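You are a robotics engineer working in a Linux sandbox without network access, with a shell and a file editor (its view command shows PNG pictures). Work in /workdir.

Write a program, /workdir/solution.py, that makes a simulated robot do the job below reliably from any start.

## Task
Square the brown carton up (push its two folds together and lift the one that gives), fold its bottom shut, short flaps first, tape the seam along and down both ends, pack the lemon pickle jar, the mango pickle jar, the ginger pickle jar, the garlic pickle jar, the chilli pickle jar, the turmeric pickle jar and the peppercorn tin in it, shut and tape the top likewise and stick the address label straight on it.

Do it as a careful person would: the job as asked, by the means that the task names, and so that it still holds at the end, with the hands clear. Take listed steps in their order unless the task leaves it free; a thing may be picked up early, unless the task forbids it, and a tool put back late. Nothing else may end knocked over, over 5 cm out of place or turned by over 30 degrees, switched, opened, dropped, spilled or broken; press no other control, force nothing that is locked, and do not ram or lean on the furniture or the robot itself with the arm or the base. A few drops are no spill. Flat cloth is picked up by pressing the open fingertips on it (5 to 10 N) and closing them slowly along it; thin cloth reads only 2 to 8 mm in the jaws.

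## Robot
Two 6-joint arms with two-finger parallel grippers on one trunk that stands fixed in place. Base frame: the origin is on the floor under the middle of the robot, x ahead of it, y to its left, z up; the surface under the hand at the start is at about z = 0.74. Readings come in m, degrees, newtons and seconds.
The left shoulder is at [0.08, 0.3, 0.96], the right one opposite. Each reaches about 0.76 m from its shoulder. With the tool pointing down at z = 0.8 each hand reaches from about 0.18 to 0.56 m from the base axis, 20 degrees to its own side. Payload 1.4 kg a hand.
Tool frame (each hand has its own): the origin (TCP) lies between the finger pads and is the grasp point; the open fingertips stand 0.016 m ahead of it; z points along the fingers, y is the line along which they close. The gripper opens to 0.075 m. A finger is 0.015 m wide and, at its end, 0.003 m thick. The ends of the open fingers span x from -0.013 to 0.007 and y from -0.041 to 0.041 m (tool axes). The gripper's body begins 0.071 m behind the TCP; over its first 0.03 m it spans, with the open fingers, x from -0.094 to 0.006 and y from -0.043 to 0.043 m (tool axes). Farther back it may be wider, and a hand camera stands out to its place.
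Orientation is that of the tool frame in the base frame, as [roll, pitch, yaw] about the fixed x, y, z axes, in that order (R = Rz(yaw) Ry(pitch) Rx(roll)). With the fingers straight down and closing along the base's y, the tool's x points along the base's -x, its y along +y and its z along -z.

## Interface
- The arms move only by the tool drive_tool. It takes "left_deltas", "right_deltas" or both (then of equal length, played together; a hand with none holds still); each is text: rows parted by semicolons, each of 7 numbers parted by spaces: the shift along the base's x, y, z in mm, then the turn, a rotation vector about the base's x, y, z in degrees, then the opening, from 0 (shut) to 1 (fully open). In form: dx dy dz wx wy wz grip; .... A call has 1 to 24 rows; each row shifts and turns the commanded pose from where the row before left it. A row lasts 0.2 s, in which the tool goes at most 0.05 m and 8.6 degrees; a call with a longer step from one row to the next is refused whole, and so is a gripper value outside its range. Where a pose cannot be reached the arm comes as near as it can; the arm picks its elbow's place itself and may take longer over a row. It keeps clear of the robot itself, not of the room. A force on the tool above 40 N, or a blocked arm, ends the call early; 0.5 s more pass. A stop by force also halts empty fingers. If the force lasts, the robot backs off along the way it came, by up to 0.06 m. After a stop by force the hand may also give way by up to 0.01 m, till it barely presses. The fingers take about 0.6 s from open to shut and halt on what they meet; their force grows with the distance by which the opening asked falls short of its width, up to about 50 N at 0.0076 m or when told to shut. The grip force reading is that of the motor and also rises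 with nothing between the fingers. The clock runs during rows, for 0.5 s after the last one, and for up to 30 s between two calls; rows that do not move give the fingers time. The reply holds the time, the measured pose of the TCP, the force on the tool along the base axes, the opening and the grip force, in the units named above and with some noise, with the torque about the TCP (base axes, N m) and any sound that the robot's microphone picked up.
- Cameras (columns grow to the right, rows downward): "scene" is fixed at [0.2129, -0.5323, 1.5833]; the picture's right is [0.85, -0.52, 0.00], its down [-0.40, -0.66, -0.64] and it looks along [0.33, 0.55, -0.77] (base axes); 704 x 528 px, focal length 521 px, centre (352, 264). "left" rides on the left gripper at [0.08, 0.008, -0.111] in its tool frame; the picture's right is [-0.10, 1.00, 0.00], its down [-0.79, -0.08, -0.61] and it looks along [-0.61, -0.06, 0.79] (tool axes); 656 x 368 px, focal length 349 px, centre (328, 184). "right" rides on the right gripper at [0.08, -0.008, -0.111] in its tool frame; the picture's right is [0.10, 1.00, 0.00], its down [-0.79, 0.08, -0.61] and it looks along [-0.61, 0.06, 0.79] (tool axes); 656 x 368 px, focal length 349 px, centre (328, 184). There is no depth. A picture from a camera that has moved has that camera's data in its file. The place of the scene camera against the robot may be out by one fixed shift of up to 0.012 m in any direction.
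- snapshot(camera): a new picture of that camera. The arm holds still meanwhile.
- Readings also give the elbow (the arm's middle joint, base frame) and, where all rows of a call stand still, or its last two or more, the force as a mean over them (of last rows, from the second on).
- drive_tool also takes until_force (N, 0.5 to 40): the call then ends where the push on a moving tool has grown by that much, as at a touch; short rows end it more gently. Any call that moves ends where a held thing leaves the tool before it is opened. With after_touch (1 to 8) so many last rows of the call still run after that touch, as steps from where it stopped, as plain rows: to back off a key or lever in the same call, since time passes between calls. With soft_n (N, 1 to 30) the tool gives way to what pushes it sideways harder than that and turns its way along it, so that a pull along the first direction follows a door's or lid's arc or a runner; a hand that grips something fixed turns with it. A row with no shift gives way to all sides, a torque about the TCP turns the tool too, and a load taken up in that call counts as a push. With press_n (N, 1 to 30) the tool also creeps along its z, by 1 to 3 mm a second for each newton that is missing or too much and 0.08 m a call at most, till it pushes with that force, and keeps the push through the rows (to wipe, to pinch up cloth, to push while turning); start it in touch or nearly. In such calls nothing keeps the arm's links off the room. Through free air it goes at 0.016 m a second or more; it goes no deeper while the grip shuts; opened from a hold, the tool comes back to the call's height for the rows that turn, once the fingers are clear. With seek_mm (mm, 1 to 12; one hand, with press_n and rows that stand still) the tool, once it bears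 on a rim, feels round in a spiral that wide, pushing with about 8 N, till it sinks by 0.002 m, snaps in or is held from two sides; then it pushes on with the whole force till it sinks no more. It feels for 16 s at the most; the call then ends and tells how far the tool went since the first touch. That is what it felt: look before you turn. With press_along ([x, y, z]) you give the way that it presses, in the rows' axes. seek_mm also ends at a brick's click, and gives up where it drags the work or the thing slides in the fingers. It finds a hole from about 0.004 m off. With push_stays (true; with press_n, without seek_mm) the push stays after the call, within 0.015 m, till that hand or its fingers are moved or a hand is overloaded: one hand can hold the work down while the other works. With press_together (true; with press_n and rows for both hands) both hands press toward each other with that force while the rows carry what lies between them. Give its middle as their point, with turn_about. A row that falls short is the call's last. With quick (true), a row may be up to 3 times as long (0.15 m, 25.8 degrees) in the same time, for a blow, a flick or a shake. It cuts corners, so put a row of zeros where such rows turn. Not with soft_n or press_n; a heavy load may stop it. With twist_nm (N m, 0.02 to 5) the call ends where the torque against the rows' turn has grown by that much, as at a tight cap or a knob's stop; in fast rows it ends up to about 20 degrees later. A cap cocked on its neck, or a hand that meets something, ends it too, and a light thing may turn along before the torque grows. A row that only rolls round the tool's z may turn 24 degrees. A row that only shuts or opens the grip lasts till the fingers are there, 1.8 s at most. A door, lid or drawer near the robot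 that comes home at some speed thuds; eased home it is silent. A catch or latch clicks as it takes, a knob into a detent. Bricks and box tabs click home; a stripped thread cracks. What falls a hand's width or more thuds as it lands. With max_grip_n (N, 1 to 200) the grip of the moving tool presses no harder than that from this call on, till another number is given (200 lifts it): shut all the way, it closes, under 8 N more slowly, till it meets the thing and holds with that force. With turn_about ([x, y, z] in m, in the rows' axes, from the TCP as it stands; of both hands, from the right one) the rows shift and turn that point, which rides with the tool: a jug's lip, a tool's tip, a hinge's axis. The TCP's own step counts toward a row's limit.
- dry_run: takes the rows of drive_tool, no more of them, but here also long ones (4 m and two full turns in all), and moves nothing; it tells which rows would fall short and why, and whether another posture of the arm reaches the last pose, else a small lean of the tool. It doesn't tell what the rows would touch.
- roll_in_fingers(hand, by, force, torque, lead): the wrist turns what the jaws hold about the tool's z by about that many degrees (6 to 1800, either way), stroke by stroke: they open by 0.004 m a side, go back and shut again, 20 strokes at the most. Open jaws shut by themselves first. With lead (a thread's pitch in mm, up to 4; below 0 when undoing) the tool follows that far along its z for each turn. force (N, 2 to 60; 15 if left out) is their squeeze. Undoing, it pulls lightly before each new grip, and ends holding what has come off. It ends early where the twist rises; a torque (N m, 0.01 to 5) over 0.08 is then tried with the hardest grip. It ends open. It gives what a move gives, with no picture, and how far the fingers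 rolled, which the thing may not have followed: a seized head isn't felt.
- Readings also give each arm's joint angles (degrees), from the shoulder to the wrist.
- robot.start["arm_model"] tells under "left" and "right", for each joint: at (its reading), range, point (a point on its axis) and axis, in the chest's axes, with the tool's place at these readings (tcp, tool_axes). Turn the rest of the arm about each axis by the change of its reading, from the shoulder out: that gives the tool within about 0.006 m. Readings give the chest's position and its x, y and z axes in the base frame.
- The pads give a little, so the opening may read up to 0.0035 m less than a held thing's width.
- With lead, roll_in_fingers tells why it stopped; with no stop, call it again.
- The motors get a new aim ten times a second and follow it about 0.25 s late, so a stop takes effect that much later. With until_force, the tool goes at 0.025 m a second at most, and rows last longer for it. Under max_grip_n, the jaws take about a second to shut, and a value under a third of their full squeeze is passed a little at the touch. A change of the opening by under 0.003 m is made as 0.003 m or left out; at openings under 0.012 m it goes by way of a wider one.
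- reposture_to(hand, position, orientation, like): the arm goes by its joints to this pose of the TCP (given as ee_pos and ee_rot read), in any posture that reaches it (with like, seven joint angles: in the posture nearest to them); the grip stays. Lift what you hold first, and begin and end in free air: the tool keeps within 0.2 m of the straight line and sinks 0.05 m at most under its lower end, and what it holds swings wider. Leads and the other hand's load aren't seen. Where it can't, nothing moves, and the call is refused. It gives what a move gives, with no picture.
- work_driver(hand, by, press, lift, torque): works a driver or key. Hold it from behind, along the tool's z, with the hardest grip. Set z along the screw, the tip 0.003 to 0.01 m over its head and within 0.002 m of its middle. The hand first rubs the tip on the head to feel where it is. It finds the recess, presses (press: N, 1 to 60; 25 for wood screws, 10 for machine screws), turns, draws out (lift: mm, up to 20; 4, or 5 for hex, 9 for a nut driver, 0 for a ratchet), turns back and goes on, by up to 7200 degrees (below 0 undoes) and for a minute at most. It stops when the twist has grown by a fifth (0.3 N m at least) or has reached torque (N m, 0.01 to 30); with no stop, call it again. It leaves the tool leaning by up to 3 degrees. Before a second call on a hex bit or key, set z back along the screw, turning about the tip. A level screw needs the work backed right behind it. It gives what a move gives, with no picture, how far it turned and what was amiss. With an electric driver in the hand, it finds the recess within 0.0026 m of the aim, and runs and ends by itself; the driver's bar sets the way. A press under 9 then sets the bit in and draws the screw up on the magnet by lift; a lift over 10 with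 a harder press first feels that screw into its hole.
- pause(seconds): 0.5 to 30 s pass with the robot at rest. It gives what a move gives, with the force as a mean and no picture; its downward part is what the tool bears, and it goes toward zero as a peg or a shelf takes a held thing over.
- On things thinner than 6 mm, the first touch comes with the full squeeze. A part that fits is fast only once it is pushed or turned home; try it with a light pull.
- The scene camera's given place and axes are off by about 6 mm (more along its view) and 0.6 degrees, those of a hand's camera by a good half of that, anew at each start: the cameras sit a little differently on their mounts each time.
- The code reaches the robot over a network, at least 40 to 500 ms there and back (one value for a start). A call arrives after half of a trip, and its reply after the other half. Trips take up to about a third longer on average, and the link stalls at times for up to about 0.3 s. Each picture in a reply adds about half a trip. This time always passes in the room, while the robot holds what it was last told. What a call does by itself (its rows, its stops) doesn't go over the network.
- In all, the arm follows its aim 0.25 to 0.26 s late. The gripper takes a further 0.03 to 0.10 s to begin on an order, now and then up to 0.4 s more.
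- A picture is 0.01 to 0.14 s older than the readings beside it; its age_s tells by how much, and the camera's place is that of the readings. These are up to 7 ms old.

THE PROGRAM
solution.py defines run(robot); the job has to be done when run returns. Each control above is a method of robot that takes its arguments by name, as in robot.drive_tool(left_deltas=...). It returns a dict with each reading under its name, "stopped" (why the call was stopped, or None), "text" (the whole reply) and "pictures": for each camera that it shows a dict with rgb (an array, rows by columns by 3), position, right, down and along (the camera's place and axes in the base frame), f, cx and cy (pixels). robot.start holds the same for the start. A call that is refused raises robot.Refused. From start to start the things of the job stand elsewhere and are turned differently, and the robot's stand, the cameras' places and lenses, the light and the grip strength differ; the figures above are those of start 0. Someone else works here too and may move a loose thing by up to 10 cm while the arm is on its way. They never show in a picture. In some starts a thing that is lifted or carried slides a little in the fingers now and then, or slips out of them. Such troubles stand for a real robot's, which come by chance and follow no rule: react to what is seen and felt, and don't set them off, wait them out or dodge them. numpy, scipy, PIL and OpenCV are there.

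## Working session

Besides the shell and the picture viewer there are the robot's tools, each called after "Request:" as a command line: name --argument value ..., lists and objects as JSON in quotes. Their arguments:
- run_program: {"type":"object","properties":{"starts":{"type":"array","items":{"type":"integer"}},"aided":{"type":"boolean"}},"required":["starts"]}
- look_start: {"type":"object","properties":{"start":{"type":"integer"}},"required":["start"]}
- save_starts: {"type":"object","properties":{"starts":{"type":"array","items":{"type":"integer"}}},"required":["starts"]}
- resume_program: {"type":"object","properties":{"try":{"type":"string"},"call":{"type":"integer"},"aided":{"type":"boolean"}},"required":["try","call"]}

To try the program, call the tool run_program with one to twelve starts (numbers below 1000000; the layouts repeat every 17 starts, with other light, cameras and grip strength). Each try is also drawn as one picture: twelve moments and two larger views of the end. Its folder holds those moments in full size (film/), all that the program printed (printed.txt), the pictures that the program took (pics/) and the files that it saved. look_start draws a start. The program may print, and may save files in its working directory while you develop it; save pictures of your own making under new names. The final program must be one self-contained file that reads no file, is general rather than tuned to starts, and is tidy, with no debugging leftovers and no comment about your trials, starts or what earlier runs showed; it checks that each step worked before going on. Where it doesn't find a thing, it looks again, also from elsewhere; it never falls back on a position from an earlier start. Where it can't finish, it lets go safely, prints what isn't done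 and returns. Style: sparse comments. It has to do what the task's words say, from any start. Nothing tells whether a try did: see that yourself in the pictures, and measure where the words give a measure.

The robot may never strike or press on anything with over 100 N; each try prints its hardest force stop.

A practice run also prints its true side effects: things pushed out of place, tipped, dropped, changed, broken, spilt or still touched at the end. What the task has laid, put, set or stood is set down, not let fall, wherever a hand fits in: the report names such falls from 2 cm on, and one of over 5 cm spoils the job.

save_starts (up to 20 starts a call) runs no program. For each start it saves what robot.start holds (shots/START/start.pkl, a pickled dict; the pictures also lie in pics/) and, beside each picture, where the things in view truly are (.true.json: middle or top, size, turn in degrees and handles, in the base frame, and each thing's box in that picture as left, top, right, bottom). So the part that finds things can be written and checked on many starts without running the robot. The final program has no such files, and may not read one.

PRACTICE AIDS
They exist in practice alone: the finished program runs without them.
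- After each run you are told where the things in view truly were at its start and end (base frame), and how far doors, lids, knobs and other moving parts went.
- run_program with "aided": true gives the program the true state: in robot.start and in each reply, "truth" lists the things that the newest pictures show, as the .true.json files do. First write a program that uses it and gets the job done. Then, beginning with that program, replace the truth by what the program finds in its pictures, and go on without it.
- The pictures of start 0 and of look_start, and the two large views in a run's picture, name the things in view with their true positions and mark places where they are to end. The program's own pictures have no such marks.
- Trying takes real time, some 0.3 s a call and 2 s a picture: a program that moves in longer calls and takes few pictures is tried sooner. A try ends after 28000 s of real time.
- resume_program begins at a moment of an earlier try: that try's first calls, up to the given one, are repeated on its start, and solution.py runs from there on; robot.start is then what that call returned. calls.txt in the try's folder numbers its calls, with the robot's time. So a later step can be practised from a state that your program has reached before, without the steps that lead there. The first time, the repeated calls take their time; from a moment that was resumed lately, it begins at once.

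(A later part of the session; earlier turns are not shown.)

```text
truly, at the start (base frame, m): brown carton middle [0.365, 0.053, 0.742], turned -57.0 degrees; lemon pickle jar middle [0.65, -0.012, 0.775], turned 153.0 degrees; brown carton inside top [0.33, 0.031, 0.823], turned -57.0 degrees; mango pickle jar middle [0.331, 0.281, 0.775], turned -77.0 degrees; ginger pickle jar middle [0.423, 0.238, 0.775], turned 60.0 degrees; garlic pickle jar middle [0.454, 0.375, 0.775], turned 16.0 degrees; chilli pickle jar middle [0.622, 0.294, 0.775], turned -133.0 degrees; turmeric pickle jar middle [0.539, 0.199, 0.775], turned 169.0 degrees; peppercorn tin middle [0.65, 0.205, 0.766], turned 170.0 degrees; address label middle [0.667, -0.34, 0.815], turned -90.0 degrees; brown carton front bottom flap middle [0.291, 0.005, 0.742], turned to 0.0 degrees (shut 90.0, open 0.0); brown carton left bottom flap middle [0.278, 0.033, 0.748], turned to 0.0 degrees (shut 90.0, open 0.0); brown carton back bottom flap middle [0.377, -0.129, 0.751], turned to 0.0 degrees (shut 90.0, open 0.0); brown carton left wall middle [0.349, 0.079, 0.748], turned to 2.0 degrees (shut 90.0, open 0.0); brown carton left top flap middle [0.421, 0.124, 0.748], turned to 0.0 degrees (shut 90.0, open 0.0); brown carton back wall middle [0.452, -0.081, 0.751], turned to 178.0 degrees (shut 90.0, open 0.0)
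truly, at the end (base frame, m): brown carton middle [0.347, 0.082, 0.742], turned -49.0 degrees; lemon pickle jar middle [0.492, 0.429, 0.775], turned -116.0 degrees; brown carton inside top [0.315, 0.055, 0.823], turned -49.0 degrees; mango pickle jar middle [0.377, 0.399, 0.775], turned -72.0 degrees; ginger pickle jar middle [0.515, 0.319, 0.775], turned 72.0 degrees; garlic pickle jar middle [0.454, 0.375, 0.775], turned 16.0 degrees; chilli pickle jar middle [0.622, 0.294, 0.775], turned -133.0 degrees; turmeric pickle jar middle [0.539, 0.199, 0.775], turned 169.0 degrees; peppercorn tin middle [0.65, 0.205, 0.766], turned 170.0 degrees; address label middle [0.667, -0.34, 0.815], turned -90.0 degrees; brown carton back wall middle [0.451, -0.039, 0.751], turned to 178.0 degrees (shut 90.0, open 0.0); brown carton left wall middle [0.327, 0.105, 0.748], turned to 2.0 degrees (shut 90.0, open 0.0); brown carton left top flap middle [0.392, 0.16, 0.748], turned to 0.1 degrees (shut 90.0, open 0.0); brown carton back top flap middle [0.519, 0.019, 0.751], turned to 0.4 degrees (shut 90.0, open 0.0); brown carton front top flap middle [0.414, 0.14, 0.742], turned to 0.2 degrees (shut 90.0, open 0.0); brown carton back bottom flap middle [0.384, -0.097, 0.751], turned to 0.4 degrees (shut 90.0, open 0.0)
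truly, parts that move: brown carton front bottom flap turns from 90 (shut) to 0 (open) degrees: 0 at the start, 0 to 0 on the way, 0 at the end; brown carton left bottom flap turns from 90 (shut) to 0 (open) degrees: 0 at the start, 0 to 0.1 on the way, 0.1 at the end; brown carton back bottom flap turns from 90 (shut) to 0 (open) degrees: 0 at the start, 0 to 0.4 on the way, 0.4 at the end; brown carton left wall turns from 90 (shut) to 0 (open) degrees: 2 at the start, 2 to 4.9 on the way, 2 at the end; brown carton left top flap turns from 90 (shut) to 0 (open) degrees: 0 at the start, 0 to 0.1 on the way, 0.1 at the end; brown carton back wall turns from 90 (shut) to 0 (open) degrees: 178 at the start, 175.1 to 178 on the way, 178 at the end; brown carton front top flap turns from 90 (shut) to 0 (open) degrees: 0 at the start, 0 to 0.2 on the way, 0.2 at the end; brown carton back top flap turns from 90 (shut) to 0 (open) degrees: 0 at the start, 0 to 0.4 on the way, 0.4 at the end
Trouble: stopped in row 5 (right hand): the arm was blocked (hand on something outside); the commanded pose is now the measured one
ABORTED

start 4: the program ran to its end; ended at 552 s after 316 calls; force stops 0; side effects: none; picture: runs/094_start4/film.png
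truly, at the start (base frame, m): brown carton middle [0.45, -0.048, 0.742], turned -97.0 degrees; lemon pickle jar middle [0.279, 0.247, 0.775], turned -104.0 degrees; brown carton inside top [0.408, -0.043, 0.824], turned -97.0 degrees; mango pickle jar middle [0.304, 0.142, 0.775], turned 66.0 degrees; ginger pickle jar middle [0.429, 0.197, 0.775], turned 83.0 degrees; garlic pickle jar middle [0.317, 0.38, 0.775], turned 171.0 degrees; chilli pickle jar middle [0.543, 0.16, 0.775], turned -97.0 degrees; turmeric pickle jar middle [0.534, 0.277, 0.775], turned 7.0 degrees; peppercorn tin middle [0.404, 0.283, 0.766], turned 45.0 degrees; address label middle [0.739, -0.323, 0.815], turned -100.0 degrees; brown carton front bottom flap middle [0.362, -0.038, 0.742], turned to -0.0 degrees (shut 90.0, open 0.0); brown carton left bottom flap middle [0.37, -0.008, 0.748], turned to 0.0 degrees (shut 90.0, open 0.0); brown carton back bottom flap middle [0.343, -0.196, 0.751], turned to 0.0 degrees (shut 90.0, open 0.0); brown carton right bottom flap middle [0.343, -0.227, 0.745], turned to -0.0 degrees (shut 90.0, open 0.0); brown carton left wall middle [0.454, -0.018, 0.748], turned to 2.0 degrees (shut 90.0, open 0.0); brown carton back wall middle [0.431, -0.207, 0.751], turned to 178.0 degrees (shut 90.0, open 0.0)
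truly, at the end (base frame, m): brown carton middle [0.42, -0.141, 0.853], turned 56.0 degrees; lemon pickle jar middle [0.279, 0.247, 0.775], turned -104.0 degrees; brown carton inside top [0.501, -0.097, 0.855], turned 56.0 degrees; mango pickle jar middle [0.454, 0.334, 0.775], turned 2.0 degrees; ginger pickle jar middle [0.419, 0.399, 0.775], turned 114.0 degrees; garlic pickle jar middle [0.317, 0.38, 0.775], turned 171.0 degrees; chilli pickle jar middle [0.495, 0.397, 0.775], turned 37.0 degrees; turmeric pickle jar middle [0.338, 0.298, 0.775], turned -66.0 degrees; peppercorn tin middle [0.404, 0.283, 0.766], turned 45.0 degrees; address label middle [0.739, -0.323, 0.815], turned -100.0 degrees; brown carton front top flap middle [0.347, -0.092, 0.853], turned to 0.8 degrees (shut 90.0, open 0.0); brown carton left top flap middle [0.394, -0.028, 0.965], turned to 0.9 degrees (shut 90.0, open 0.0); brown carton back top flap middle [0.437, 0.044, 0.854], turned to 0.8 degrees (shut 90.0, open 0.0); brown carton left wall middle [0.465, -0.075, 0.965], turned to 88.8 degrees (shut 90.0, open 0.0); brown carton right top flap middle [0.396, -0.024, 0.743], turned to 1.1 degrees (shut 90.0, open 0.0); brown carton left bottom flap middle [0.5, -0.099, 0.925], turned to 92.3 degrees (shut 90.0, open 0.0)
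truly, parts that move: brown carton front bottom flap turns from 90 (shut) to 0 (open) degrees: -0 at the start, -1.6 to 90.5 on the way, 90.4 at the end; brown carton left bottom flap turns from 90 (shut) to 0 (open) degrees: 0 at the start, 0 to 165.6 on the way, 92.3 at the end; brown carton back bottom flap turns from 90 (shut) to 0 (open) degrees: 0 at the start, -12.1 to 90.5 on the way, 90.4 at the end; brown carton right bottom flap turns from 90 (shut) to 0 (open) degrees: -0 at the start, -0 to 167.5 on the way, 94.1 at the end; brown carton left wall turns from 90 (shut) to 0 (open) degrees: 2 at the start, 2 to 135 on the way, 88.8 at the end; brown carton back wall turns from 90 (shut) to 0 (open) degrees: 178 at the start, 45 to 178 on the way, 91.2 at the end; brown carton left top flap turns from 90 (shut) to 0 (open) degrees: 0 at the start, 0 to 2.2 on the way, 0.9 at the end; brown carton front top flap turns from 90 (shut) to 0 (open) degrees: -0 at the start, -0 to 1.3 on the way, 0.8 at the end
Trouble: stopped in row 18 (right hand): the arm was blocked (arm near the robot's body); the commanded pose is now the measured one
ABORTED

start 5: the program ran to its end; ended at 481 s after 307 calls; force stops 0; side effects: pc carton back bottom is still touched; pc gun is still touched; picture: runs/094_start5/film.png
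truly, at the start (base frame, m): brown carton middle [0.403, 0.038, 0.742], turned -69.0 degrees; lemon pickle jar middle [0.436, 0.296, 0.775], turned 19.0 degrees; brown carton inside top [0.363, 0.023, 0.823], turned -69.0 degrees; mango pickle jar middle [0.353, 0.232, 0.775], turned -27.0 degrees; ginger pickle jar middle [0.298, 0.366, 0.775], turned 144.0 degrees; garlic pickle jar middle [0.646, 0.294, 0.775], turned 17.0 degrees; chilli pickle jar middle [0.469, 0.209, 0.775], turned -118.0 degrees; turmeric pickle jar middle [0.403, 0.408, 0.775], turned -31.0 degrees; peppercorn tin middle [0.62, 0.145, 0.766], turned -84.0 degrees; address label middle [0.678, -0.339, 0.815], turned -119.0 degrees; brown carton left bottom flap middle [0.313, 0.035, 0.748], turned to 0.0 degrees (shut 90.0, open 0.0); brown carton front bottom flap middle [0.32, 0.006, 0.742], turned to 0.0 degrees (shut 90.0, open 0.0); brown carton left wall middle [0.392, 0.066, 0.748], turned to 2.0 degrees (shut 90.0, open 0.0); brown carton back bottom flap middle [0.378, -0.143, 0.751], turned to 0.0 degrees (shut 90.0, open 0.0); brown carton right bottom flap middle [0.393, -0.17, 0.745], turned to -0.0 degrees (shut 90.0, open 0.0); brown carton back wall middle [0.461, -0.111, 0.751], turned to 178.0 degrees (shut 90.0, open 0.0)
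truly, at the end (base frame, m): brown carton middle [0.311, -0.082, 0.869], turned -58.0 degrees; brown carton inside top [0.381, -0.039, 0.911], turned -58.0 degrees; mango pickle jar middle [0.513, 0.241, 0.775], turned -37.0 degrees; garlic pickle jar middle [0.646, 0.294, 0.775], turned 17.0 degrees; chilli pickle jar middle [0.494, 0.403, 0.775], turned -92.0 degrees; turmeric pickle jar middle [0.403, 0.408, 0.775], turned -31.0 degrees; peppercorn tin middle [0.587, 0.185, 0.766], turned -85.0 degrees; address label middle [0.678, -0.339, 0.815], turned -119.0 degrees; brown carton left bottom flap middle [0.343, 0.018, 0.911], turned to 92.4 degrees (shut 90.0, open 0.0); red tape gun middle [0.277, 0.116, 1.053], turned -56.0 degrees; brown carton back bottom flap middle [0.419, -0.023, 0.917], turned to 90.4 degrees (shut 90.0, open 0.0); brown carton left wall middle [0.323, 0.053, 0.869], turned to 87.7 degrees (shut 90.0, open 0.0); brown carton back wall middle [0.453, -0.001, 0.869], turned to 92.3 degrees (shut 90.0, open 0.0); brown carton front bottom flap middle [0.346, -0.061, 0.917], turned to 90.4 degrees (shut 90.0, open 0.0); brown carton right bottom flap middle [0.421, -0.102, 0.909], turned to 95.3 degrees (shut 90.0, open 0.0); brown carton right wall middle [0.441, -0.137, 0.869], turned to 87.7 degrees (shut 90.0, open 0.0)
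truly, parts that move: brown carton left bottom flap turns from 90 (shut) to 0 (open) degrees: 0 at the start, -0.8 to 164.8 on the way, 92.4 at the end; brown carton front bottom flap turns from 90 (shut) to 0 (open) degrees: 0 at the start, -3.1 to 90.4 on the way, 90.4 at the end; brown carton left wall turns from 90 (shut) to 0 (open) degrees: 2 at the start, 2 to 135 on the way, 87.7 at the end; brown carton back bottom flap turns from 90 (shut) to 0 (open) degrees: 0 at the start, -16.2 to 90.5 on the way, 90.4 at the end; brown carton right bottom flap turns from 90 (shut) to 0 (open) degrees: -0 at the start, -0 to 171.3 on the way, 95.3 at the end; brown carton back wall turns from 90 (shut) to 0 (open) degrees: 178 at the start, 45 to 178 on the way, 92.3 at the end; brown carton left top flap turns from 90 (shut) to 0 (open) degrees: 0 at the start, 0 to 4.9 on the way, 1.1 at the end; brown carton front top flap turns from 90 (shut) to 0 (open) degrees: 0 at the start, -2.9 to 1.5 on the way, 0.1 at the end
Trouble: stopped in row 3 (left hand): the held thing left the tool; the commanded pose is now the measured one
ABORTED

start 7: the program ran to its end; ended at 237 s after 153 calls; force stops 0; side effects: none; picture: runs/094_start7/film.png
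truly, at the start (base frame, m): brown carton middle [0.354, 0.014, 0.742], turned -97.0 degrees; lemon pickle jar middle [0.316, 0.182, 0.775], turned 49.0 degrees; brown carton inside top [0.312, 0.019, 0.823], turned -97.0 degrees; mango pickle jar middle [0.218, 0.178, 0.775], turned 94.0 degrees; ginger pickle jar middle [0.571, 0.338, 0.775], turned 62.0 degrees; garlic pickle jar middle [0.319, 0.27, 0.775], turned -85.0 degrees; chilli pickle jar middle [0.578, 0.046, 0.775], turned 136.0 degrees; turmeric pickle jar middle [0.425, 0.223, 0.775], turned 19.0 degrees; peppercorn tin middle [0.557, -0.058, 0.766], turned 88.0 degrees; address label middle [0.686, -0.374, 0.815], turned -72.0 degrees; brown carton back bottom flap middle [0.247, -0.134, 0.751], turned to 0.0 degrees (shut 90.0, open 0.0); brown carton back wall middle [0.335, -0.145, 0.751], turned to 178.0 degrees (shut 90.0, open 0.0); brown carton right bottom flap middle [0.247, -0.165, 0.745], turned to -0.0 degrees (shut 90.0, open 0.0); brown carton front bottom flap middle [0.265, 0.025, 0.742], turned to 0.0 degrees (shut 90.0, open 0.0); brown carton left bottom flap middle [0.273, 0.054, 0.748], turned to 0.0 degrees (shut 90.0, open 0.0); brown carton right wall middle [0.331, -0.175, 0.745], turned to 2.0 degrees (shut 90.0, open 0.0)
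truly, at the end (base frame, m): brown carton middle [0.354, 0.016, 0.742], turned -97.0 degrees; mango pickle jar middle [0.333, 0.335, 0.775], turned 33.0 degrees; ginger pickle jar middle [0.571, 0.338, 0.775], turned 62.0 degrees; garlic pickle jar middle [0.313, 0.414, 0.775], turned -100.0 degrees; chilli pickle jar middle [0.39, 0.394, 0.775], turned 166.0 degrees; address label middle [0.686, -0.374, 0.815], turned -72.0 degrees; brown carton back bottom flap middle [0.265, 0.022, 0.905], turned to 0.0 degrees (shut 90.0, open 0.0); brown carton right bottom flap middle [0.257, -0.087, 0.823], turned to 0.0 degrees (shut 90.0, open 0.0); brown carton back wall middle [0.354, 0.012, 0.905], turned to 91.6 degrees (shut 90.0, open 0.0); brown carton left bottom flap middle [0.283, 0.135, 0.824], turned to 0.0 degrees (shut 90.0, open 0.0); brown carton front bottom flap middle [0.266, 0.026, 0.742], turned to 0.1 degrees (shut 90.0, open 0.0); brown carton right wall middle [0.341, -0.097, 0.824], turned to 88.4 degrees (shut 90.0, open 0.0); brown carton back top flap middle [0.442, 0.001, 0.905], turned to 0.0 degrees (shut 90.0, open 0.0); brown carton right top flap middle [0.425, -0.107, 0.823], turned to -0.0 degrees (shut 90.0, open 0.0); brown carton left top flap middle [0.451, 0.114, 0.824], turned to 1.1 degrees (shut 90.0, open 0.0); brown carton front top flap middle [0.442, 0.005, 0.742], turned to 0.1 degrees (shut 90.0, open 0.0)
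truly, parts that move: brown carton back bottom flap turns from 90 (shut) to 0 (open) degrees: 0 at the start, 0 to 0 on the way, 0 at the end; brown carton back wall turns from 90 (shut) to 0 (open) degrees: 178 at the start, 45 to 178 on the way, 91.6 at the end; brown carton right bottom flap turns from 90 (shut) to 0 (open) degrees: -0 at the start, -0 to -0 on the way, 0 at the end; brown carton front bottom flap turns from 90 (shut) to 0 (open) degrees: 0 at the start, 0 to 0.1 on the way, 0.1 at the end; brown carton left bottom flap turns from 90 (shut) to 0 (open) degrees: 0 at the start, 0 to 0 on the way, 0 at the end; brown carton right wall turns from 90 (shut) to 0 (open) degrees: 2 at the start, 2 to 135 on the way, 88.4 at the end; brown carton left top flap turns from 90 (shut) to 0 (open) degrees: 0 at the start, 0 to 2.2 on the way, 1.1 at the end; brown carton front top flap turns from 90 (shut) to 0 (open) degrees: 0 at the start, 0 to 0.1 on the way, 0.1 at the end
Trouble: stopped in row 14 (left hand): the arm was blocked (arm near the robot's body); the commanded pose is now the measured one
ABORTED

start 8: the program ran to its end; ended at 964 s after 734 calls; force stops 0; side effects: none; picture: runs/094_start8/film.png
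truly, at the start (base frame, m): brown carton middle [0.375, -0.027, 0.742], turned -61.0 degrees; lemon pickle jar middle [0.339, 0.362, 0.775], turned 78.0 degrees; brown carton inside top [0.338, -0.048, 0.823], turned -61.0 degrees; mango pickle jar middle [0.379, 0.249, 0.775], turned -146.0 degrees; ginger pickle jar middle [0.583, 0.085, 0.775], turned 6.0 degrees; garlic pickle jar middle [0.424, 0.152, 0.775], turned 40.0 degrees; chilli pickle jar middle [0.256, 0.143, 0.775], turned 9.0 degrees; turmeric pickle jar middle [0.439, 0.407, 0.775], turned -126.0 degrees; peppercorn tin middle [0.46, 0.305, 0.766], turned 83.0 degrees; address label middle [0.654, -0.331, 0.815], turned -82.0 degrees; brown carton left bottom flap middle [0.286, -0.042, 0.748], turned to 0.0 degrees (shut 90.0, open 0.0); brown carton front bottom flap middle [0.297, -0.07, 0.742], turned to 0.0 degrees (shut 90.0, open 0.0); brown carton left wall middle [0.36, -0.001, 0.748], turned to 2.0 degrees (shut 90.0, open 0.0); brown carton back bottom flap middle [0.374, -0.21, 0.751], turned to 0.0 degrees (shut 90.0, open 0.0); brown carton left top flap middle [0.434, 0.04, 0.748], turned to 0.0 degrees (shut 90.0, open 0.0); brown carton front top flap middle [0.452, 0.016, 0.742], turned to 0.0 degrees (shut 90.0, open 0.0)
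truly, at the end (base frame, m): brown carton middle [0.397, -0.119, 0.79], turned 135.0 degrees; address label middle [0.654, -0.331, 0.815], turned -82.0 degrees; red tape gun middle [0.38, -0.422, 0.769], turned 0.0 degrees; brown carton left top flap middle [0.504, -0.111, 0.834], turned to 89.9 degrees (shut 90.0, open 0.0); brown carton front top flap middle [0.426, -0.09, 0.838], turned to 90.2 degrees (shut 90.0, open 0.0); lemon half middle [0.385, -0.635, 0.757], turned -90.0 degrees; lemon coaster middle [0.385, -0.635, 0.743], turned -90.0 degrees; brown carton left wall middle [0.533, -0.139, 0.79], turned to 89.0 degrees (shut 90.0, open 0.0); brown carton right top flap middle [0.404, -0.01, 0.834], turned to 89.9 degrees (shut 90.0, open 0.0); brown carton right wall middle [0.374, 0.019, 0.79], turned to 89.0 degrees (shut 90.0, open 0.0); label feeder middle [0.68, -0.327, 0.777], turned -82.0 degrees; wooden plunger middle [0.475, -0.685, 0.765], turned -90.0 degrees
truly, parts that move: brown carton left bottom flap turns from 90 (shut) to 0 (open) degrees: 0 at the start, -0.7 to 165.1 on the way, 89.7 at the end; brown carton front bottom flap turns from 90 (shut) to 0 (open) degrees: 0 at the start, -1.4 to 90.4 on the way, 90 at the end; brown carton left wall turns from 90 (shut) to 0 (open) degrees: 2 at the start, 2 to 135 on the way, 89 at the end; brown carton back bottom flap turns from 90 (shut) to 0 (open) degrees: 0 at the start, -16 to 90.4 on the way, 90.1 at the end; brown carton left top flap turns from 90 (shut) to 0 (open) degrees: 0 at the start, -2.3 to 98.7 on the way, 89.9 at the end; brown carton front top flap turns from 90 (shut) to 0 (open) degrees: 0 at the start, -1.3 to 90.3 on the way, 90.2 at the end; brown carton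 back wall turns from 90 (shut) to 0 (open) degrees: 178 at the start, 45 to 178 on the way, 91 at the end; brown carton right bottom flap turns from 90 (shut) to 0 (open) degrees: -0 at the start, -0 to 169.7 on the way, 89.7 at the end
done to smooth the label down

start 10: the program ran to its end; ended at 462 s after 290 calls; force stops 0; side effects: none; picture: runs/094_start10/film.png
truly, at the start (base frame, m): brown carton middle [0.448, -0.029, 0.742], turned -95.0 degrees; lemon pickle jar middle [0.443, 0.16, 0.775], turned 143.0 degrees; brown carton inside top [0.406, -0.025, 0.824], turned -95.0 degrees; mango pickle jar middle [0.489, 0.275, 0.775], turned -7.0 degrees; ginger pickle jar middle [0.44, 0.367, 0.775], turned 1.0 degrees; garlic pickle jar middle [0.336, 0.128, 0.775], turned 93.0 degrees; chilli pickle jar middle [0.6, 0.269, 0.775], turned -77.0 degrees; turmeric pickle jar middle [0.584, 0.193, 0.775], turned -83.0 degrees; peppercorn tin middle [0.688, 0.247, 0.766], turned 61.0 degrees; address label middle [0.72, -0.395, 0.815], turned -77.0 degrees; brown carton back bottom flap middle [0.345, -0.179, 0.751], turned to 0.0 degrees (shut 90.0, open 0.0); brown carton front bottom flap middle [0.36, -0.02, 0.742], turned to -0.0 degrees (shut 90.0, open 0.0); brown carton left bottom flap middle [0.366, 0.009, 0.748], turned to 0.0 degrees (shut 90.0, open 0.0); brown carton right bottom flap middle [0.346, -0.21, 0.745], turned to -0.0 degrees (shut 90.0, open 0.0); brown carton back wall middle [0.433, -0.188, 0.751], turned to 178.0 degrees (shut 90.0, open 0.0); brown carton left wall middle [0.451, 0.001, 0.748], turned to 2.0 degrees (shut 90.0, open 0.0)
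truly, at the end (base frame, m): brown carton middle [0.428, -0.149, 0.853], turned 57.0 degrees; lemon pickle jar middle [0.36, 0.393, 0.775], turned 166.0 degrees; brown carton inside top [0.508, -0.103, 0.857], turned 57.0 degrees; mango pickle jar middle [0.489, 0.275, 0.775], turned -7.0 degrees; ginger pickle jar middle [0.44, 0.367, 0.775], turned 1.0 degrees; garlic pickle jar middle [0.396, 0.294, 0.775], turned 109.0 degrees; chilli pickle jar middle [0.6, 0.269, 0.775], turned -77.0 degrees; turmeric pickle jar middle [0.517, 0.353, 0.775], turned -64.0 degrees; peppercorn tin middle [0.688, 0.247, 0.766], turned 61.0 degrees; address label middle [0.72, -0.395, 0.815], turned -77.0 degrees; brown carton left top flap middle [0.399, -0.038, 0.965], turned to 0.9 degrees (shut 90.0, open 0.0); brown carton front top flap middle [0.354, -0.1, 0.853], turned to 0.8 degrees (shut 90.0, open 0.0); brown carton left wall middle [0.47, -0.084, 0.965], turned to 87.6 degrees (shut 90.0, open 0.0); brown carton back top flap middle [0.442, 0.036, 0.854], turned to 1.3 degrees (shut 90.0, open 0.0); brown carton left bottom flap middle [0.507, -0.107, 0.925], turned to 90.9 degrees (shut 90.0, open 0.0); brown carton right top flap middle [0.404, -0.03, 0.743], turned to 1.3 degrees (shut 90.0, open 0.0)
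truly, parts that move: brown carton back bottom flap turns from 90 (shut) to 0 (open) degrees: 0 at the start, -12.4 to 90.5 on the way, 90.3 at the end; brown carton front bottom flap turns from 90 (shut) to 0 (open) degrees: -0 at the start, -1.3 to 90.4 on the way, 90.3 at the end; brown carton left bottom flap turns from 90 (shut) to 0 (open) degrees: 0 at the start, 0 to 165.5 on the way, 90.9 at the end; brown carton right bottom flap turns from 90 (shut) to 0 (open) degrees: -0 at the start, -0 to 168.3 on the way, 93.6 at the end; brown carton back wall turns from 90 (shut) to 0 (open) degrees: 178 at the start, 45 to 178 on the way, 92.4 at the end; brown carton left wall turns from 90 (shut) to 0 (open) degrees: 2 at the start, 2 to 135 on the way, 87.6 at the end; brown carton left top flap turns from 90 (shut) to 0 (open) degrees: 0 at the start, 0 to 3.2 on the way, 0.9 at the end; brown carton front top flap turns from 90 (shut) to 0 (open) degrees: -0 at the start, -0 to 2.3 on the way, 0.8 at the end
Trouble: stopped in row 19 (right hand): the arm was blocked (arm near the robot's body); the commanded pose is now the measured one
ABORTED

start 12: the program ran to its end; ended at 1109 s after 806 calls; force stops 0; side effects: none; picture: runs/094_start12/film.png
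truly, at the start (base frame, m): brown carton middle [0.449, -0.054, 0.742], turned -83.0 degrees; lemon pickle jar middle [0.316, 0.128, 0.775], turned 96.0 degrees; brown carton inside top [0.407, -0.06, 0.823], turned -83.0 degrees; mango pickle jar middle [0.463, 0.352, 0.775], turned -175.0 degrees; ginger pickle jar middle [0.501, 0.265, 0.775], turned -133.0 degrees; garlic pickle jar middle [0.566, 0.153, 0.775], turned -18.0 degrees; chilli pickle jar middle [0.622, 0.281, 0.775], turned 155.0 degrees; turmeric pickle jar middle [0.674, 0.08, 0.775], turned -58.0 degrees; peppercorn tin middle [0.433, 0.132, 0.766], turned 103.0 degrees; address label middle [0.778, -0.341, 0.815], turned -95.0 degrees; brown carton left bottom flap middle [0.361, -0.035, 0.748], turned to 0.0 degrees (shut 90.0, open 0.0); brown carton front bottom flap middle [0.361, -0.066, 0.742], turned to 0.0 degrees (shut 90.0, open 0.0); brown carton left wall middle [0.445, -0.024, 0.748], turned to 2.0 degrees (shut 90.0, open 0.0); brown carton back bottom flap middle [0.381, -0.224, 0.751], turned to 0.0 degrees (shut 90.0, open 0.0); brown carton right bottom flap middle [0.389, -0.254, 0.745], turned to -0.0 degrees (shut 90.0, open 0.0); brown carton back wall middle [0.469, -0.213, 0.751], turned to 178.0 degrees (shut 90.0, open 0.0)
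truly, at the end (base frame, m): brown carton middle [0.35, -0.067, 0.79], turned 132.0 degrees; address label middle [0.375, -0.029, 0.84], turned -137.0 degrees; brown carton front top flap middle [0.38, -0.04, 0.838], turned to 90.2 degrees (shut 90.0, open 0.0); brown carton back top flap middle [0.44, 0.017, 0.838], turned to 90.2 degrees (shut 90.0, open 0.0); brown carton right top flap middle [0.363, 0.042, 0.834], turned to 89.9 degrees (shut 90.0, open 0.0); brown carton left top flap middle [0.457, -0.065, 0.834], turned to 89.9 degrees (shut 90.0, open 0.0); brown carton back wall middle [0.471, 0.044, 0.79], turned to 91.1 degrees (shut 90.0, open 0.0); brown carton right wall middle [0.336, 0.072, 0.79], turned to 88.9 degrees (shut 90.0, open 0.0); brown carton left wall middle [0.485, -0.095, 0.79], turned to 88.9 degrees (shut 90.0, open 0.0)
truly, parts that move: brown carton left bottom flap turns from 90 (shut) to 0 (open) degrees: 0 at the start, -1.1 to 165 on the way, 89.7 at the end; brown carton front bottom flap turns from 90 (shut) to 0 (open) degrees: 0 at the start, -3.5 to 90.3 on the way, 90 at the end; brown carton left wall turns from 90 (shut) to 0 (open) degrees: 2 at the start, 2 to 135 on the way, 88.9 at the end; brown carton back bottom flap turns from 90 (shut) to 0 (open) degrees: 0 at the start, -14.8 to 90.4 on the way, 90 at the end; brown carton right bottom flap turns from 90 (shut) to 0 (open) degrees: -0 at the start, -0.1 to 170.3 on the way, 89.7 at the end; brown carton back wall turns from 90 (shut) to 0 (open) degrees: 178 at the start, 45 to 178 on the way, 91.1 at the end; brown carton left top flap turns from 90 (shut) to 0 (open) degrees: 0 at the start, -4.1 to 99.7 on the way, 89.9 at the end; brown carton front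 top flap turns from 90 (shut) to 0 (open) degrees: 0 at the start, -0.3 to 90.3 on the way, 90.2 at the end
Trouble: the tape does not hold the seam
ABORTED

start 13: the program ran to its end; ended at 353 s after 229 calls; force stops 0; side effects: none; picture: runs/094_start13/film.png
truly, at the start (base frame, m): brown carton middle [0.43, 0.059, 0.742], turned -88.0 degrees; lemon pickle jar middle [0.362, 0.248, 0.775], turned -55.0 degrees; brown carton inside top [0.388, 0.058, 0.824], turned -88.0 degrees; mango pickle jar middle [0.551, 0.419, 0.775], turned -158.0 degrees; ginger pickle jar middle [0.49, 0.27, 0.775], turned -89.0 degrees; garlic pickle jar middle [0.608, 0.16, 0.775], turned -86.0 degrees; chilli pickle jar middle [0.606, 0.021, 0.775], turned 163.0 degrees; turmeric pickle jar middle [0.644, 0.373, 0.775], turned 103.0 degrees; peppercorn tin middle [0.686, 0.144, 0.766], turned -139.0 degrees; address label middle [0.7, -0.26, 0.815], turned -90.0 degrees; brown carton back bottom flap middle [0.346, -0.103, 0.751], turned to 0.0 degrees (shut 90.0, open 0.0); brown carton right bottom flap middle [0.35, -0.133, 0.745], turned to -0.0 degrees (shut 90.0, open 0.0); brown carton front bottom flap middle [0.341, 0.057, 0.742], turned to -0.0 degrees (shut 90.0, open 0.0); brown carton left bottom flap middle [0.344, 0.087, 0.748], turned to 0.0 degrees (shut 90.0, open 0.0); brown carton back wall middle [0.434, -0.101, 0.751], turned to 178.0 degrees (shut 90.0, open 0.0); brown carton left wall middle [0.429, 0.089, 0.748], turned to 2.0 degrees (shut 90.0, open 0.0)
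truly, at the end (base frame, m): brown carton middle [0.388, -0.123, 0.869], turned -41.0 degrees; brown carton inside top [0.441, -0.061, 0.911], turned -41.0 degrees; ginger pickle jar middle [0.598, 0.297, 0.775], turned 170.0 degrees; turmeric pickle jar middle [0.644, 0.373, 0.775], turned 103.0 degrees; address label middle [0.7, -0.26, 0.815], turned -90.0 degrees; brown carton left bottom flap middle [0.388, -0.017, 0.911], turned to 93.3 degrees (shut 90.0, open 0.0); brown carton front bottom flap middle [0.388, -0.124, 0.958], turned to -1.4 degrees (shut 90.0, open 0.0); brown carton back bottom flap middle [0.501, 0.001, 0.958], turned to -5.4 degrees (shut 90.0, open 0.0); brown carton right bottom flap middle [0.498, -0.108, 0.909], turned to 95.5 degrees (shut 90.0, open 0.0); brown carton back wall middle [0.498, -0.002, 0.869], turned to 91.7 degrees (shut 90.0, open 0.0); brown carton right wall middle [0.528, -0.135, 0.869], turned to 88.3 degrees (shut 90.0, open 0.0); brown carton left top flap middle [0.359, 0.01, 0.784], turned to 0.8 degrees (shut 90.0, open 0.0); brown carton front top flap middle [0.388, -0.123, 0.78], turned to 0.2 degrees (shut 90.0, open 0.0); brown carton back top flap middle [0.497, -0.003, 0.78], turned to 1.6 degrees (shut 90.0, open 0.0); brown carton right top flap middle [0.528, -0.135, 0.784], turned to -0.0 degrees (shut 90.0, open 0.0); red tape gun middle [0.444, -0.327, 0.769], turned 62.0 degrees
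truly, parts that move: brown carton back bottom flap turns from 90 (shut) to 0 (open) degrees: 0 at the start, -17.5 to 2.6 on the way, -5.4 at the end; brown carton right bottom flap turns from 90 (shut) to 0 (open) degrees: -0 at the start, -0 to 170.6 on the way, 95.5 at the end; brown carton front bottom flap turns from 90 (shut) to 0 (open) degrees: -0 at the start, -1.4 to 0.4 on the way, -1.4 at the end; brown carton left bottom flap turns from 90 (shut) to 0 (open) degrees: 0 at the start, -0.5 to 165.9 on the way, 93.3 at the end; brown carton back wall turns from 90 (shut) to 0 (open) degrees: 178 at the start, 45 to 178 on the way, 91.7 at the end; brown carton left wall turns from 90 (shut) to 0 (open) degrees: 2 at the start, 2 to 135 on the way, 88.3 at the end; brown carton right wall turns from 90 (shut) to 0 (open) degrees: 2 at the start, 2 to 135 on the way, 88.3 at the end; brown carton right top flap turns from 90 (shut) to 0 (open) degrees: -0 at the start, -0 to -0 on the way, -0 at the end
Trouble: it found no way there; nothing moved
ABORTED

start 16: the program ran to its end; ended at 954 s after 712 calls; force stops 0; side effects: none; picture: runs/094_start16/film.png
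truly, at the start (base frame, m): brown carton middle [0.485, 0.03, 0.742], turned -90.0 degrees; lemon pickle jar middle [0.614, 0.384, 0.775], turned -97.0 degrees; brown carton inside top [0.443, 0.03, 0.823], turned -90.0 degrees; mango pickle jar middle [0.659, 0.267, 0.775], turned -32.0 degrees; ginger pickle jar middle [0.664, 0.148, 0.775], turned 95.0 degrees; garlic pickle jar middle [0.4, 0.392, 0.775], turned -12.0 degrees; chilli pickle jar middle [0.47, 0.221, 0.775], turned 180.0 degrees; turmeric pickle jar middle [0.373, 0.186, 0.775], turned 87.0 degrees; peppercorn tin middle [0.652, -0.042, 0.766], turned -121.0 degrees; address label middle [0.7, -0.31, 0.815], turned -90.0 degrees; brown carton front bottom flap middle [0.396, 0.03, 0.742], turned to 0.0 degrees (shut 90.0, open 0.0); brown carton back bottom flap middle [0.396, -0.13, 0.751], turned to 0.0 degrees (shut 90.0, open 0.0); brown carton left bottom flap middle [0.4, 0.06, 0.748], turned to 0.0 degrees (shut 90.0, open 0.0); brown carton right bottom flap middle [0.4, -0.16, 0.745], turned to -0.0 degrees (shut 90.0, open 0.0); brown carton back wall middle [0.485, -0.13, 0.751], turned to 178.0 degrees (shut 90.0, open 0.0); brown carton left wall middle [0.485, 0.06, 0.748], turned to 2.0 degrees (shut 90.0, open 0.0)
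truly, at the end (base frame, m): brown carton middle [0.392, -0.117, 0.79], turned 137.0 degrees; address label middle [0.7, -0.31, 0.815], turned -90.0 degrees; red tape gun middle [0.482, -0.374, 0.769], turned -1.0 degrees; lemon coaster middle [0.485, -0.585, 0.743], turned -90.0 degrees; label feeder middle [0.726, -0.31, 0.777], turned -90.0 degrees; brown carton left wall middle [0.528, -0.133, 0.79], turned to 88.9 degrees (shut 90.0, open 0.0); brown carton left top flap middle [0.498, -0.106, 0.834], turned to 89.9 degrees (shut 90.0, open 0.0); slatted press cage middle [0.395, -0.65, 0.768], turned -90.0 degrees; brown carton front top flap middle [0.42, -0.087, 0.838], turned to 90.2 degrees (shut 90.0, open 0.0); brown carton back top flap middle [0.474, -0.025, 0.838], turned to 90.2 degrees (shut 90.0, open 0.0); brown carton back wall middle [0.502, 0.004, 0.79], turned to 91.1 degrees (shut 90.0, open 0.0); spouted pan middle [0.557, -0.754, 0.75], turned -78.0 degrees; brown carton right top flap middle [0.396, -0.007, 0.834], turned to 89.9 degrees (shut 90.0, open 0.0); brown carton right bottom flap middle [0.396, -0.007, 0.745], turned to 89.7 degrees (shut 90.0, open 0.0); brown carton right wall middle [0.366, 0.021, 0.79], turned to 88.9 degrees (shut 90.0, open 0.0)
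truly, parts that move: brown carton front bottom flap turns from 90 (shut) to 0 (open) degrees: 0 at the start, -1.8 to 90.4 on the way, 90 at the end; brown carton back bottom flap turns from 90 (shut) to 0 (open) degrees: 0 at the start, -13 to 90.5 on the way, 90 at the end; brown carton left bottom flap turns from 90 (shut) to 0 (open) degrees: 0 at the start, -0.4 to 166 on the way, 89.7 at the end; brown carton right bottom flap turns from 90 (shut) to 0 (open) degrees: -0 at the start, -0 to 170 on the way, 89.7 at the end; brown carton back wall turns from 90 (shut) to 0 (open) degrees: 178 at the start, 45 to 178 on the way, 91.1 at the end; brown carton left wall turns from 90 (shut) to 0 (open) degrees: 2 at the start, 2 to 135 on the way, 88.9 at the end; brown carton right wall turns from 90 (shut) to 0 (open) degrees: 2 at the start, 2 to 135 on the way, 88.9 at the end; brown carton right top flap turns from 90 (shut) to 0 (open) degrees: -0 at the start, -0.2 to 101.1 on the way, 89.9 at the end
Trouble: the carton has not turned over
ABORTED
```

```bash
cd /workdir/runs; for s in 0 1 2 3 4 5 7 8 10 12 13 16; do echo "--- $s: $(grep '==' 094_start$s/notes.txt | sed 's/== \([0-9a-z]*\).*call \([0-9]*\).*/\1@\2/' | tr '\n' ' ')"; grep '!!' 094_start$s/notes.txt | sed 's/; the commanded pose is now the measured one//' | cut -c1-170; done
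```

```text
--- 0: 0@0 1@19 2@88 3@124 4@138 5@184 6@208 7@271 8@300 9@480 10@590 
!! #319 stopped in row 4 (left hand): the held thing left the tool [445, 119]
!! #665 the tape does not hold the seam [605]
--- 1: 0@0 1@19 2@111 3@125 4@139 5@185 6@209 7@273 8@302 
!! #441 the turmeric pickle jar is not to be seen [445, 113, 107, 71, 19]
!! #473 the turmeric pickle jar is not to be seen [445, 113, 107, 71, 19]
--- 2: 0@0 1@19 
!! #74 stopped in row 1 (left hand): the arm was blocked (hand on something outside) [195, 95, 95, 73, 45]
!! #104 stopped in row 3 (left hand): the arm was blocked (forearm on something outside) [195, 95, 95, 73, 46]
--- 3: 0@0 1@19 
!! #106 stopped in row 5 (right hand): the arm was blocked (hand on something outside) [209, 178, 160]
!! #133 stopped in row 5 (right hand): the arm was blocked [209, 178, 160]
--- 4: 0@0 1@19 2@123 3@136 4@150 5@196 6@220 7@285 
!! #300 stopped in row 18 (right hand): the arm was blocked (arm near the robot's body) [435, 417]
!! #313 stopped in row 19 (right hand): the arm was blocked (arm near the robot's body) [435, 417]
--- 5: 0@0 1@19 2@117 3@152 4@166 5@212 6@256 
!! #230 stopped in row 3 (left hand): the held thing left the tool [349, 335]
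!! #304 a hand falls short of its aim [599, 567, 537]
--- 7: 0@0 1@19 2@136 
!! #137 stopped in row 14 (left hand): the arm was blocked (arm near the robot's body) [234]
!! #150 stopped in row 13 (left hand): the arm was blocked (arm near the robot's body) [234]
--- 8: 0@0 1@19 2@155 3@191 4@205 5@251 6@275 7@339 8@370 9@519 10@629 11@692 12@705 13@724 end@734 
--- 10: 0@0 1@19 2@97 3@110 4@124 5@170 6@194 7@259 
!! #274 stopped in row 19 (right hand): the arm was blocked (arm near the robot's body) [435, 417]
!! #287 stopped in row 19 (right hand): the arm was blocked (arm near the robot's body) [435, 417]
--- 12: 0@0 1@19 2@133 3@147 4@161 5@207 6@231 7@297 8@326 9@512 10@599 11@742 12@756 13@778 
!! #665 the tape does not hold the seam [605]
!! #803 the carton does not stand as it should [642]
--- 13: 0@0 1@19 2@113 3@147 4@161 
!! #202 it found no way there; nothing moved [310]
!! #225 there is no clear way for the right hand [306]
--- 16: 0@0 1@19 2@113 3@126 4@140 5@186 6@210 7@273 8@328 9@511 10@621 11@686 12@700 
!! #287 the carton has not turned over [437]
!! #709 the right hand cannot reach [ 0.49 -0.4   0.83] [620]
```

View /workdir/runs/094_start12/film.png

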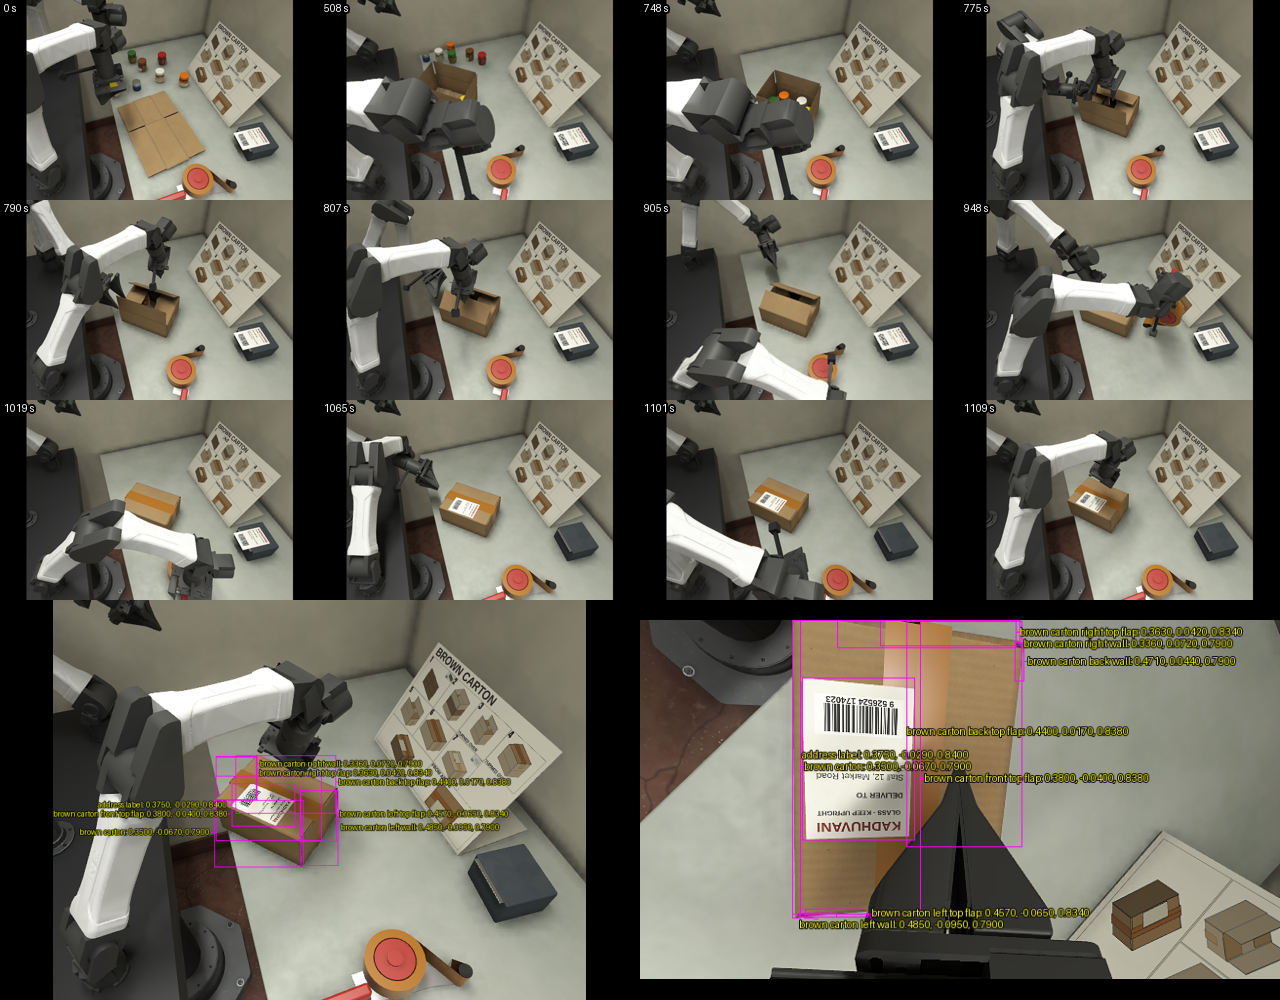

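```bash
cd /workdir/runs; for s in 0 8 12 16; do echo "--- $s"; sed -n '/== 9/,$p' 094_start$s/notes.txt | grep -v ' roll ' | cut -c1-165; done
```

```text
--- 0
== 9 fold the top: call 480 t 752
#486 flap 0.0027
#501 carton upright [446, -52] [138.   2.   6.   2.   2.] share 0.95 ERR [-4, -2] -0.6 true [ 1. -1. -0. nan]
#507 flap 0.0027
#522 carton upright [451, -72] [140.   2.   6.   2.   1.] share 0.95 ERR [-2, -4] 0.0 true [ 1. -1. -0. nan]
#543 pressed  moved [2, 6] [101.  99.  -0.   0.]
#549 flap 0.003
#571 flap 0.0027
#590 carton upright [454, -74] [139.  90.  90.  48.  50.] share 0.95 ERR [-3, -8] -0.3 true [88. 88. 47. 49.]
== 10 tape the top: call 590 t 868
#594 gun [365, -471] 53 share 0.92 ERR [3, -1] 0.9
#598 handle 0.022
#603 gun up  moved [2, 9] [88. 88. 47. 49.]
#607 hold [ 0.397 -0.032  0.842] moved [3, 8] [90. 90. 90. 90.]
#624 view  moved [3, 8] [90. 90. 90. 90.]
#665 carton upright [438, 1] [116.  90.  90.  50.  52.] share 0.94 ERR [-5, -4] -1.0 true [88. 88. 52. 52.]
!! #665 the tape does not hold the seam [605]
--- 8
== 9 fold the top: call 519 t 707
#525 flap 0.0026
#540 carton upright [440, -53] [138.   3.   4.  -1.  10.] share 0.95 ERR [-3, 3] 0.3 true [ 1. -1. -1.  1.]
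#546 flap 0.0026
#561 carton upright [448, -62] [139.   4.   5.   0.  10.] share 0.95 ERR [-4, 2] 0.2 true [ 1. -1. -1.  1.]
#582 pressed  moved [4, -2] [101.  98.  -1.   0.]
#588 flap 0.0029
#610 flap 0.0024
#629 carton upright [453, -62] [137.  90.  90.  48.  48.] share 0.94 ERR [-3, 1] 1.2 true [88. 88. 47. nan]
== 10 tape the top: call 629 t 804
#633 gun [320, -487] 52 share 0.90 ERR [1, -1] 1.3
#636 handle 0.0218
#640 gun up  moved [3, 0] [88. 88. 47. 45.]
#644 hold [ 0.4   -0.016  0.841] moved [3, 0] [90. 90. 90. 90.]
#662 view  moved [3, 0] [90. 90. 90. 90.]
  [676] {'heard': 'rip, snap, rip'}
  [677] {'heard': 'snap'}
#692 carton upright [453, -62] [137.  90.  90.  90.  90.] share 0.96 ERR [-3, 2] 0.7 true [90. 90. 90. nan]
== 11 put the tape gun back: call 692 t 900
#695 gun [324, -486] 54 share 0.93 ERR [2, 2] -0.3
#698 handle 0.0218
#705 gun [290, -443] 1 share 0.92 ERR [3, -3] 0.6
== 12 stick the label on: call 705 t 913
#708 label [562, -420] -40 share 0.73 ERR [-92, -89] -48.0
#716 label up  moved [3, -1] [90. 90. 90. 90.] label [-331, 59, -23] yaw 51 tilt 0
#724 label down  moved [3, -1] [90. 90. 90. 90.] label [-331, 59, -23] yaw 51 tilt 0
== 13 smooth the label down: call 724 t 941
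#734 carton upright [449, -57] [136.  90.  90.  90.  90.] share 0.96 ERR [-4, 5] 0.6 true [90. 90. 90. nan]
== end: call 734 t 964
--- 12
== 9 fold the top: call 512 t 731
#518 flap 0.0026
#531 carton upright [448, -54] [137.   3.   2.   2.  -3.] share 0.95 ERR [-2, 1] -1.3 true [ 1. -1. -0.  1.]
#552 pressed  moved [2, -2] [101.  99.  -0.   0.]
#558 flap 0.0026
#580 flap 0.0026
#599 carton upright [450, -54] [137.  90.  90.  48.  48.] share 0.95 ERR [-2, 3] -0.4 true [88. 88. 48. nan]
== 10 tape the top: call 599 t 812
#603 gun [426, -484] 57 share 0.90 ERR [0, -1] 0.8
#607 handle 0.0218
#612 gun up  moved [2, -1] [88. 88. 48. 46.]
#616 hold [ 0.397 -0.01   0.843] moved [2, -1] [90. 90. 90. 90.]
#634 view  moved [2, -1] [90. 90. 90. 90.]
  [650] {'heard': 'snap'}
#665 carton upright [451, -52] [137.  90.  90.  48.  54.] share 0.94 ERR [-1, 4] 0.1 true [88. 88. 52. nan]
!! #665 the tape does not hold the seam [605]
#677 carton upright [450, -52] [137.  90.  90.  49.  55.] share 0.94 ERR [-2, 5] -0.3 true [88. 88. 52. nan]
#681 gun [435, -482] 58 share 0.90 ERR [0, -1] 1.0
#685 handle 0.0218
#690 gun up  moved [3, -3] [88. 88. 52. 52.]
#694 hold [ 0.396 -0.004  0.843] moved [3, -3] [90. 90. 90. 90.]
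#712 view  moved [3, -3] [90. 90. 90. 90.]
  [726] {'heard': 'rip, snap, rip'}
  [727] {'heard': 'snap'}
#742 carton upright [450, -54] [137.  90.  90.  90.  90.] share 0.97 ERR [-2, 2] -0.4 true [90. 90. 90. nan]
== 11 put the tape gun back: call 742 t 1016
#745 gun [435, -481] 58 share 0.94 ERR [0, -1] 0.3
#749 handle 0.0218
#756 gun [387, -445] 1 share 0.93 ERR [0, -3] 0.1
== 12 stick the label on: call 756 t 1031
#759 label [775, -344] -5 share 0.82 ERR [-3, -3] -0.2
#769 label up  moved [2, -1] [90. 90. 90. 90.] label [-326, 74, 54] yaw 38 tilt 45
#778 label down  moved [2, -1] [90. 90. 90. 90.] label [7, 38, 2] yaw 1 tilt 0
== 13 smooth the label down: call 778 t 1064
#788 carton upright [407, -7] [132.  90.  90.  90.  90.] share 0.82 ERR [-4, 4] -0.6 true [90. 90. 90. 90.]
#791 carton upright [408, -8] [132.  90.  90.  90.  90.] share 0.80 ERR [-2, 4] -0.6 true [90. 90. 90. 90.]
#794 carton upright [410, -10] [131.  90.  90.  90.  91.] share 0.82 ERR [0, 2] -1.0 true [90. 90. 90. 90.]
#797 carton upright [409, -8] [132.  90.  90.  90.  90.] share 0.81 ERR [-2, 4] -0.1 true [90. 90. 90. 90.]
#800 carton upright [410, -10] [132.  90.  90.  91.  91.] share 0.81 ERR [0, 2] -0.4 true [90. 90. 90. 90.]
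#803 carton upright [408, -8] [132.  90.  90.  90.  90.] share 0.71 ERR [-2, 4] -0.6 true [90. 90. 90. 90.]
!! #803 the carton does not stand as it should [642]
--- 16
== 9 fold the top: call 511 t 727
#517 flap 0.0026
#532 carton upright [444, -54] [138.   2.   5.   0.   2.] share 0.92 ERR [1, 4] 0.4 true [ 1. -1. -0. nan]
#538 flap 0.0026
#553 carton upright [443, -55] [138.   2.   5.   1.   2.] share 0.91 ERR [0, 4] -0.1 true [ 1. -1. -0. nan]
#574 pressed  moved [0, -2] [101.  99.  -0.   0.]
#580 flap 0.0026
#602 flap 0.0024
#621 carton upright [446, -55] [136.  90.  90.  48.  47.] share 0.95 ERR [1, 2] -0.7 true [88. 88. 48. nan]
== 10 tape the top: call 621 t 827
#625 gun [427, -464] 57 share 0.90 ERR [-1, 1] 0.8
#629 handle 0.0218
#634 gun up  moved [0, -1] [88. 88. 48. 46.]
#638 hold [ 0.393 -0.007  0.844] moved [0, 0] [90. 90. 90. 90.]
#656 view  moved [0, -1] [90. 90. 90. 90.]
  [670] {'heard': 'rip, snap, rip'}
  [671] {'heard': 'snap'}
#686 carton upright [446, -55] [136.  90.  90.  90.  90.] share 0.97 ERR [-1, 2] -0.5 true [90. 90. 90. nan]
== 11 put the tape gun back: call 686 t 926
#689 gun [430, -463] 57 share 0.94 ERR [0, -1] 0.8
#693 handle 0.0218
#700 gun [385, -391] 0 share 0.94 ERR [-2, -2] 1.0
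== 12 stick the label on: call 700 t 940
#703 label [545, -338] 49 share 0.79 ERR [-155, -28] 48.6
!! #709 the right hand cannot reach [ 0.49 -0.4   0.83] [620]
```

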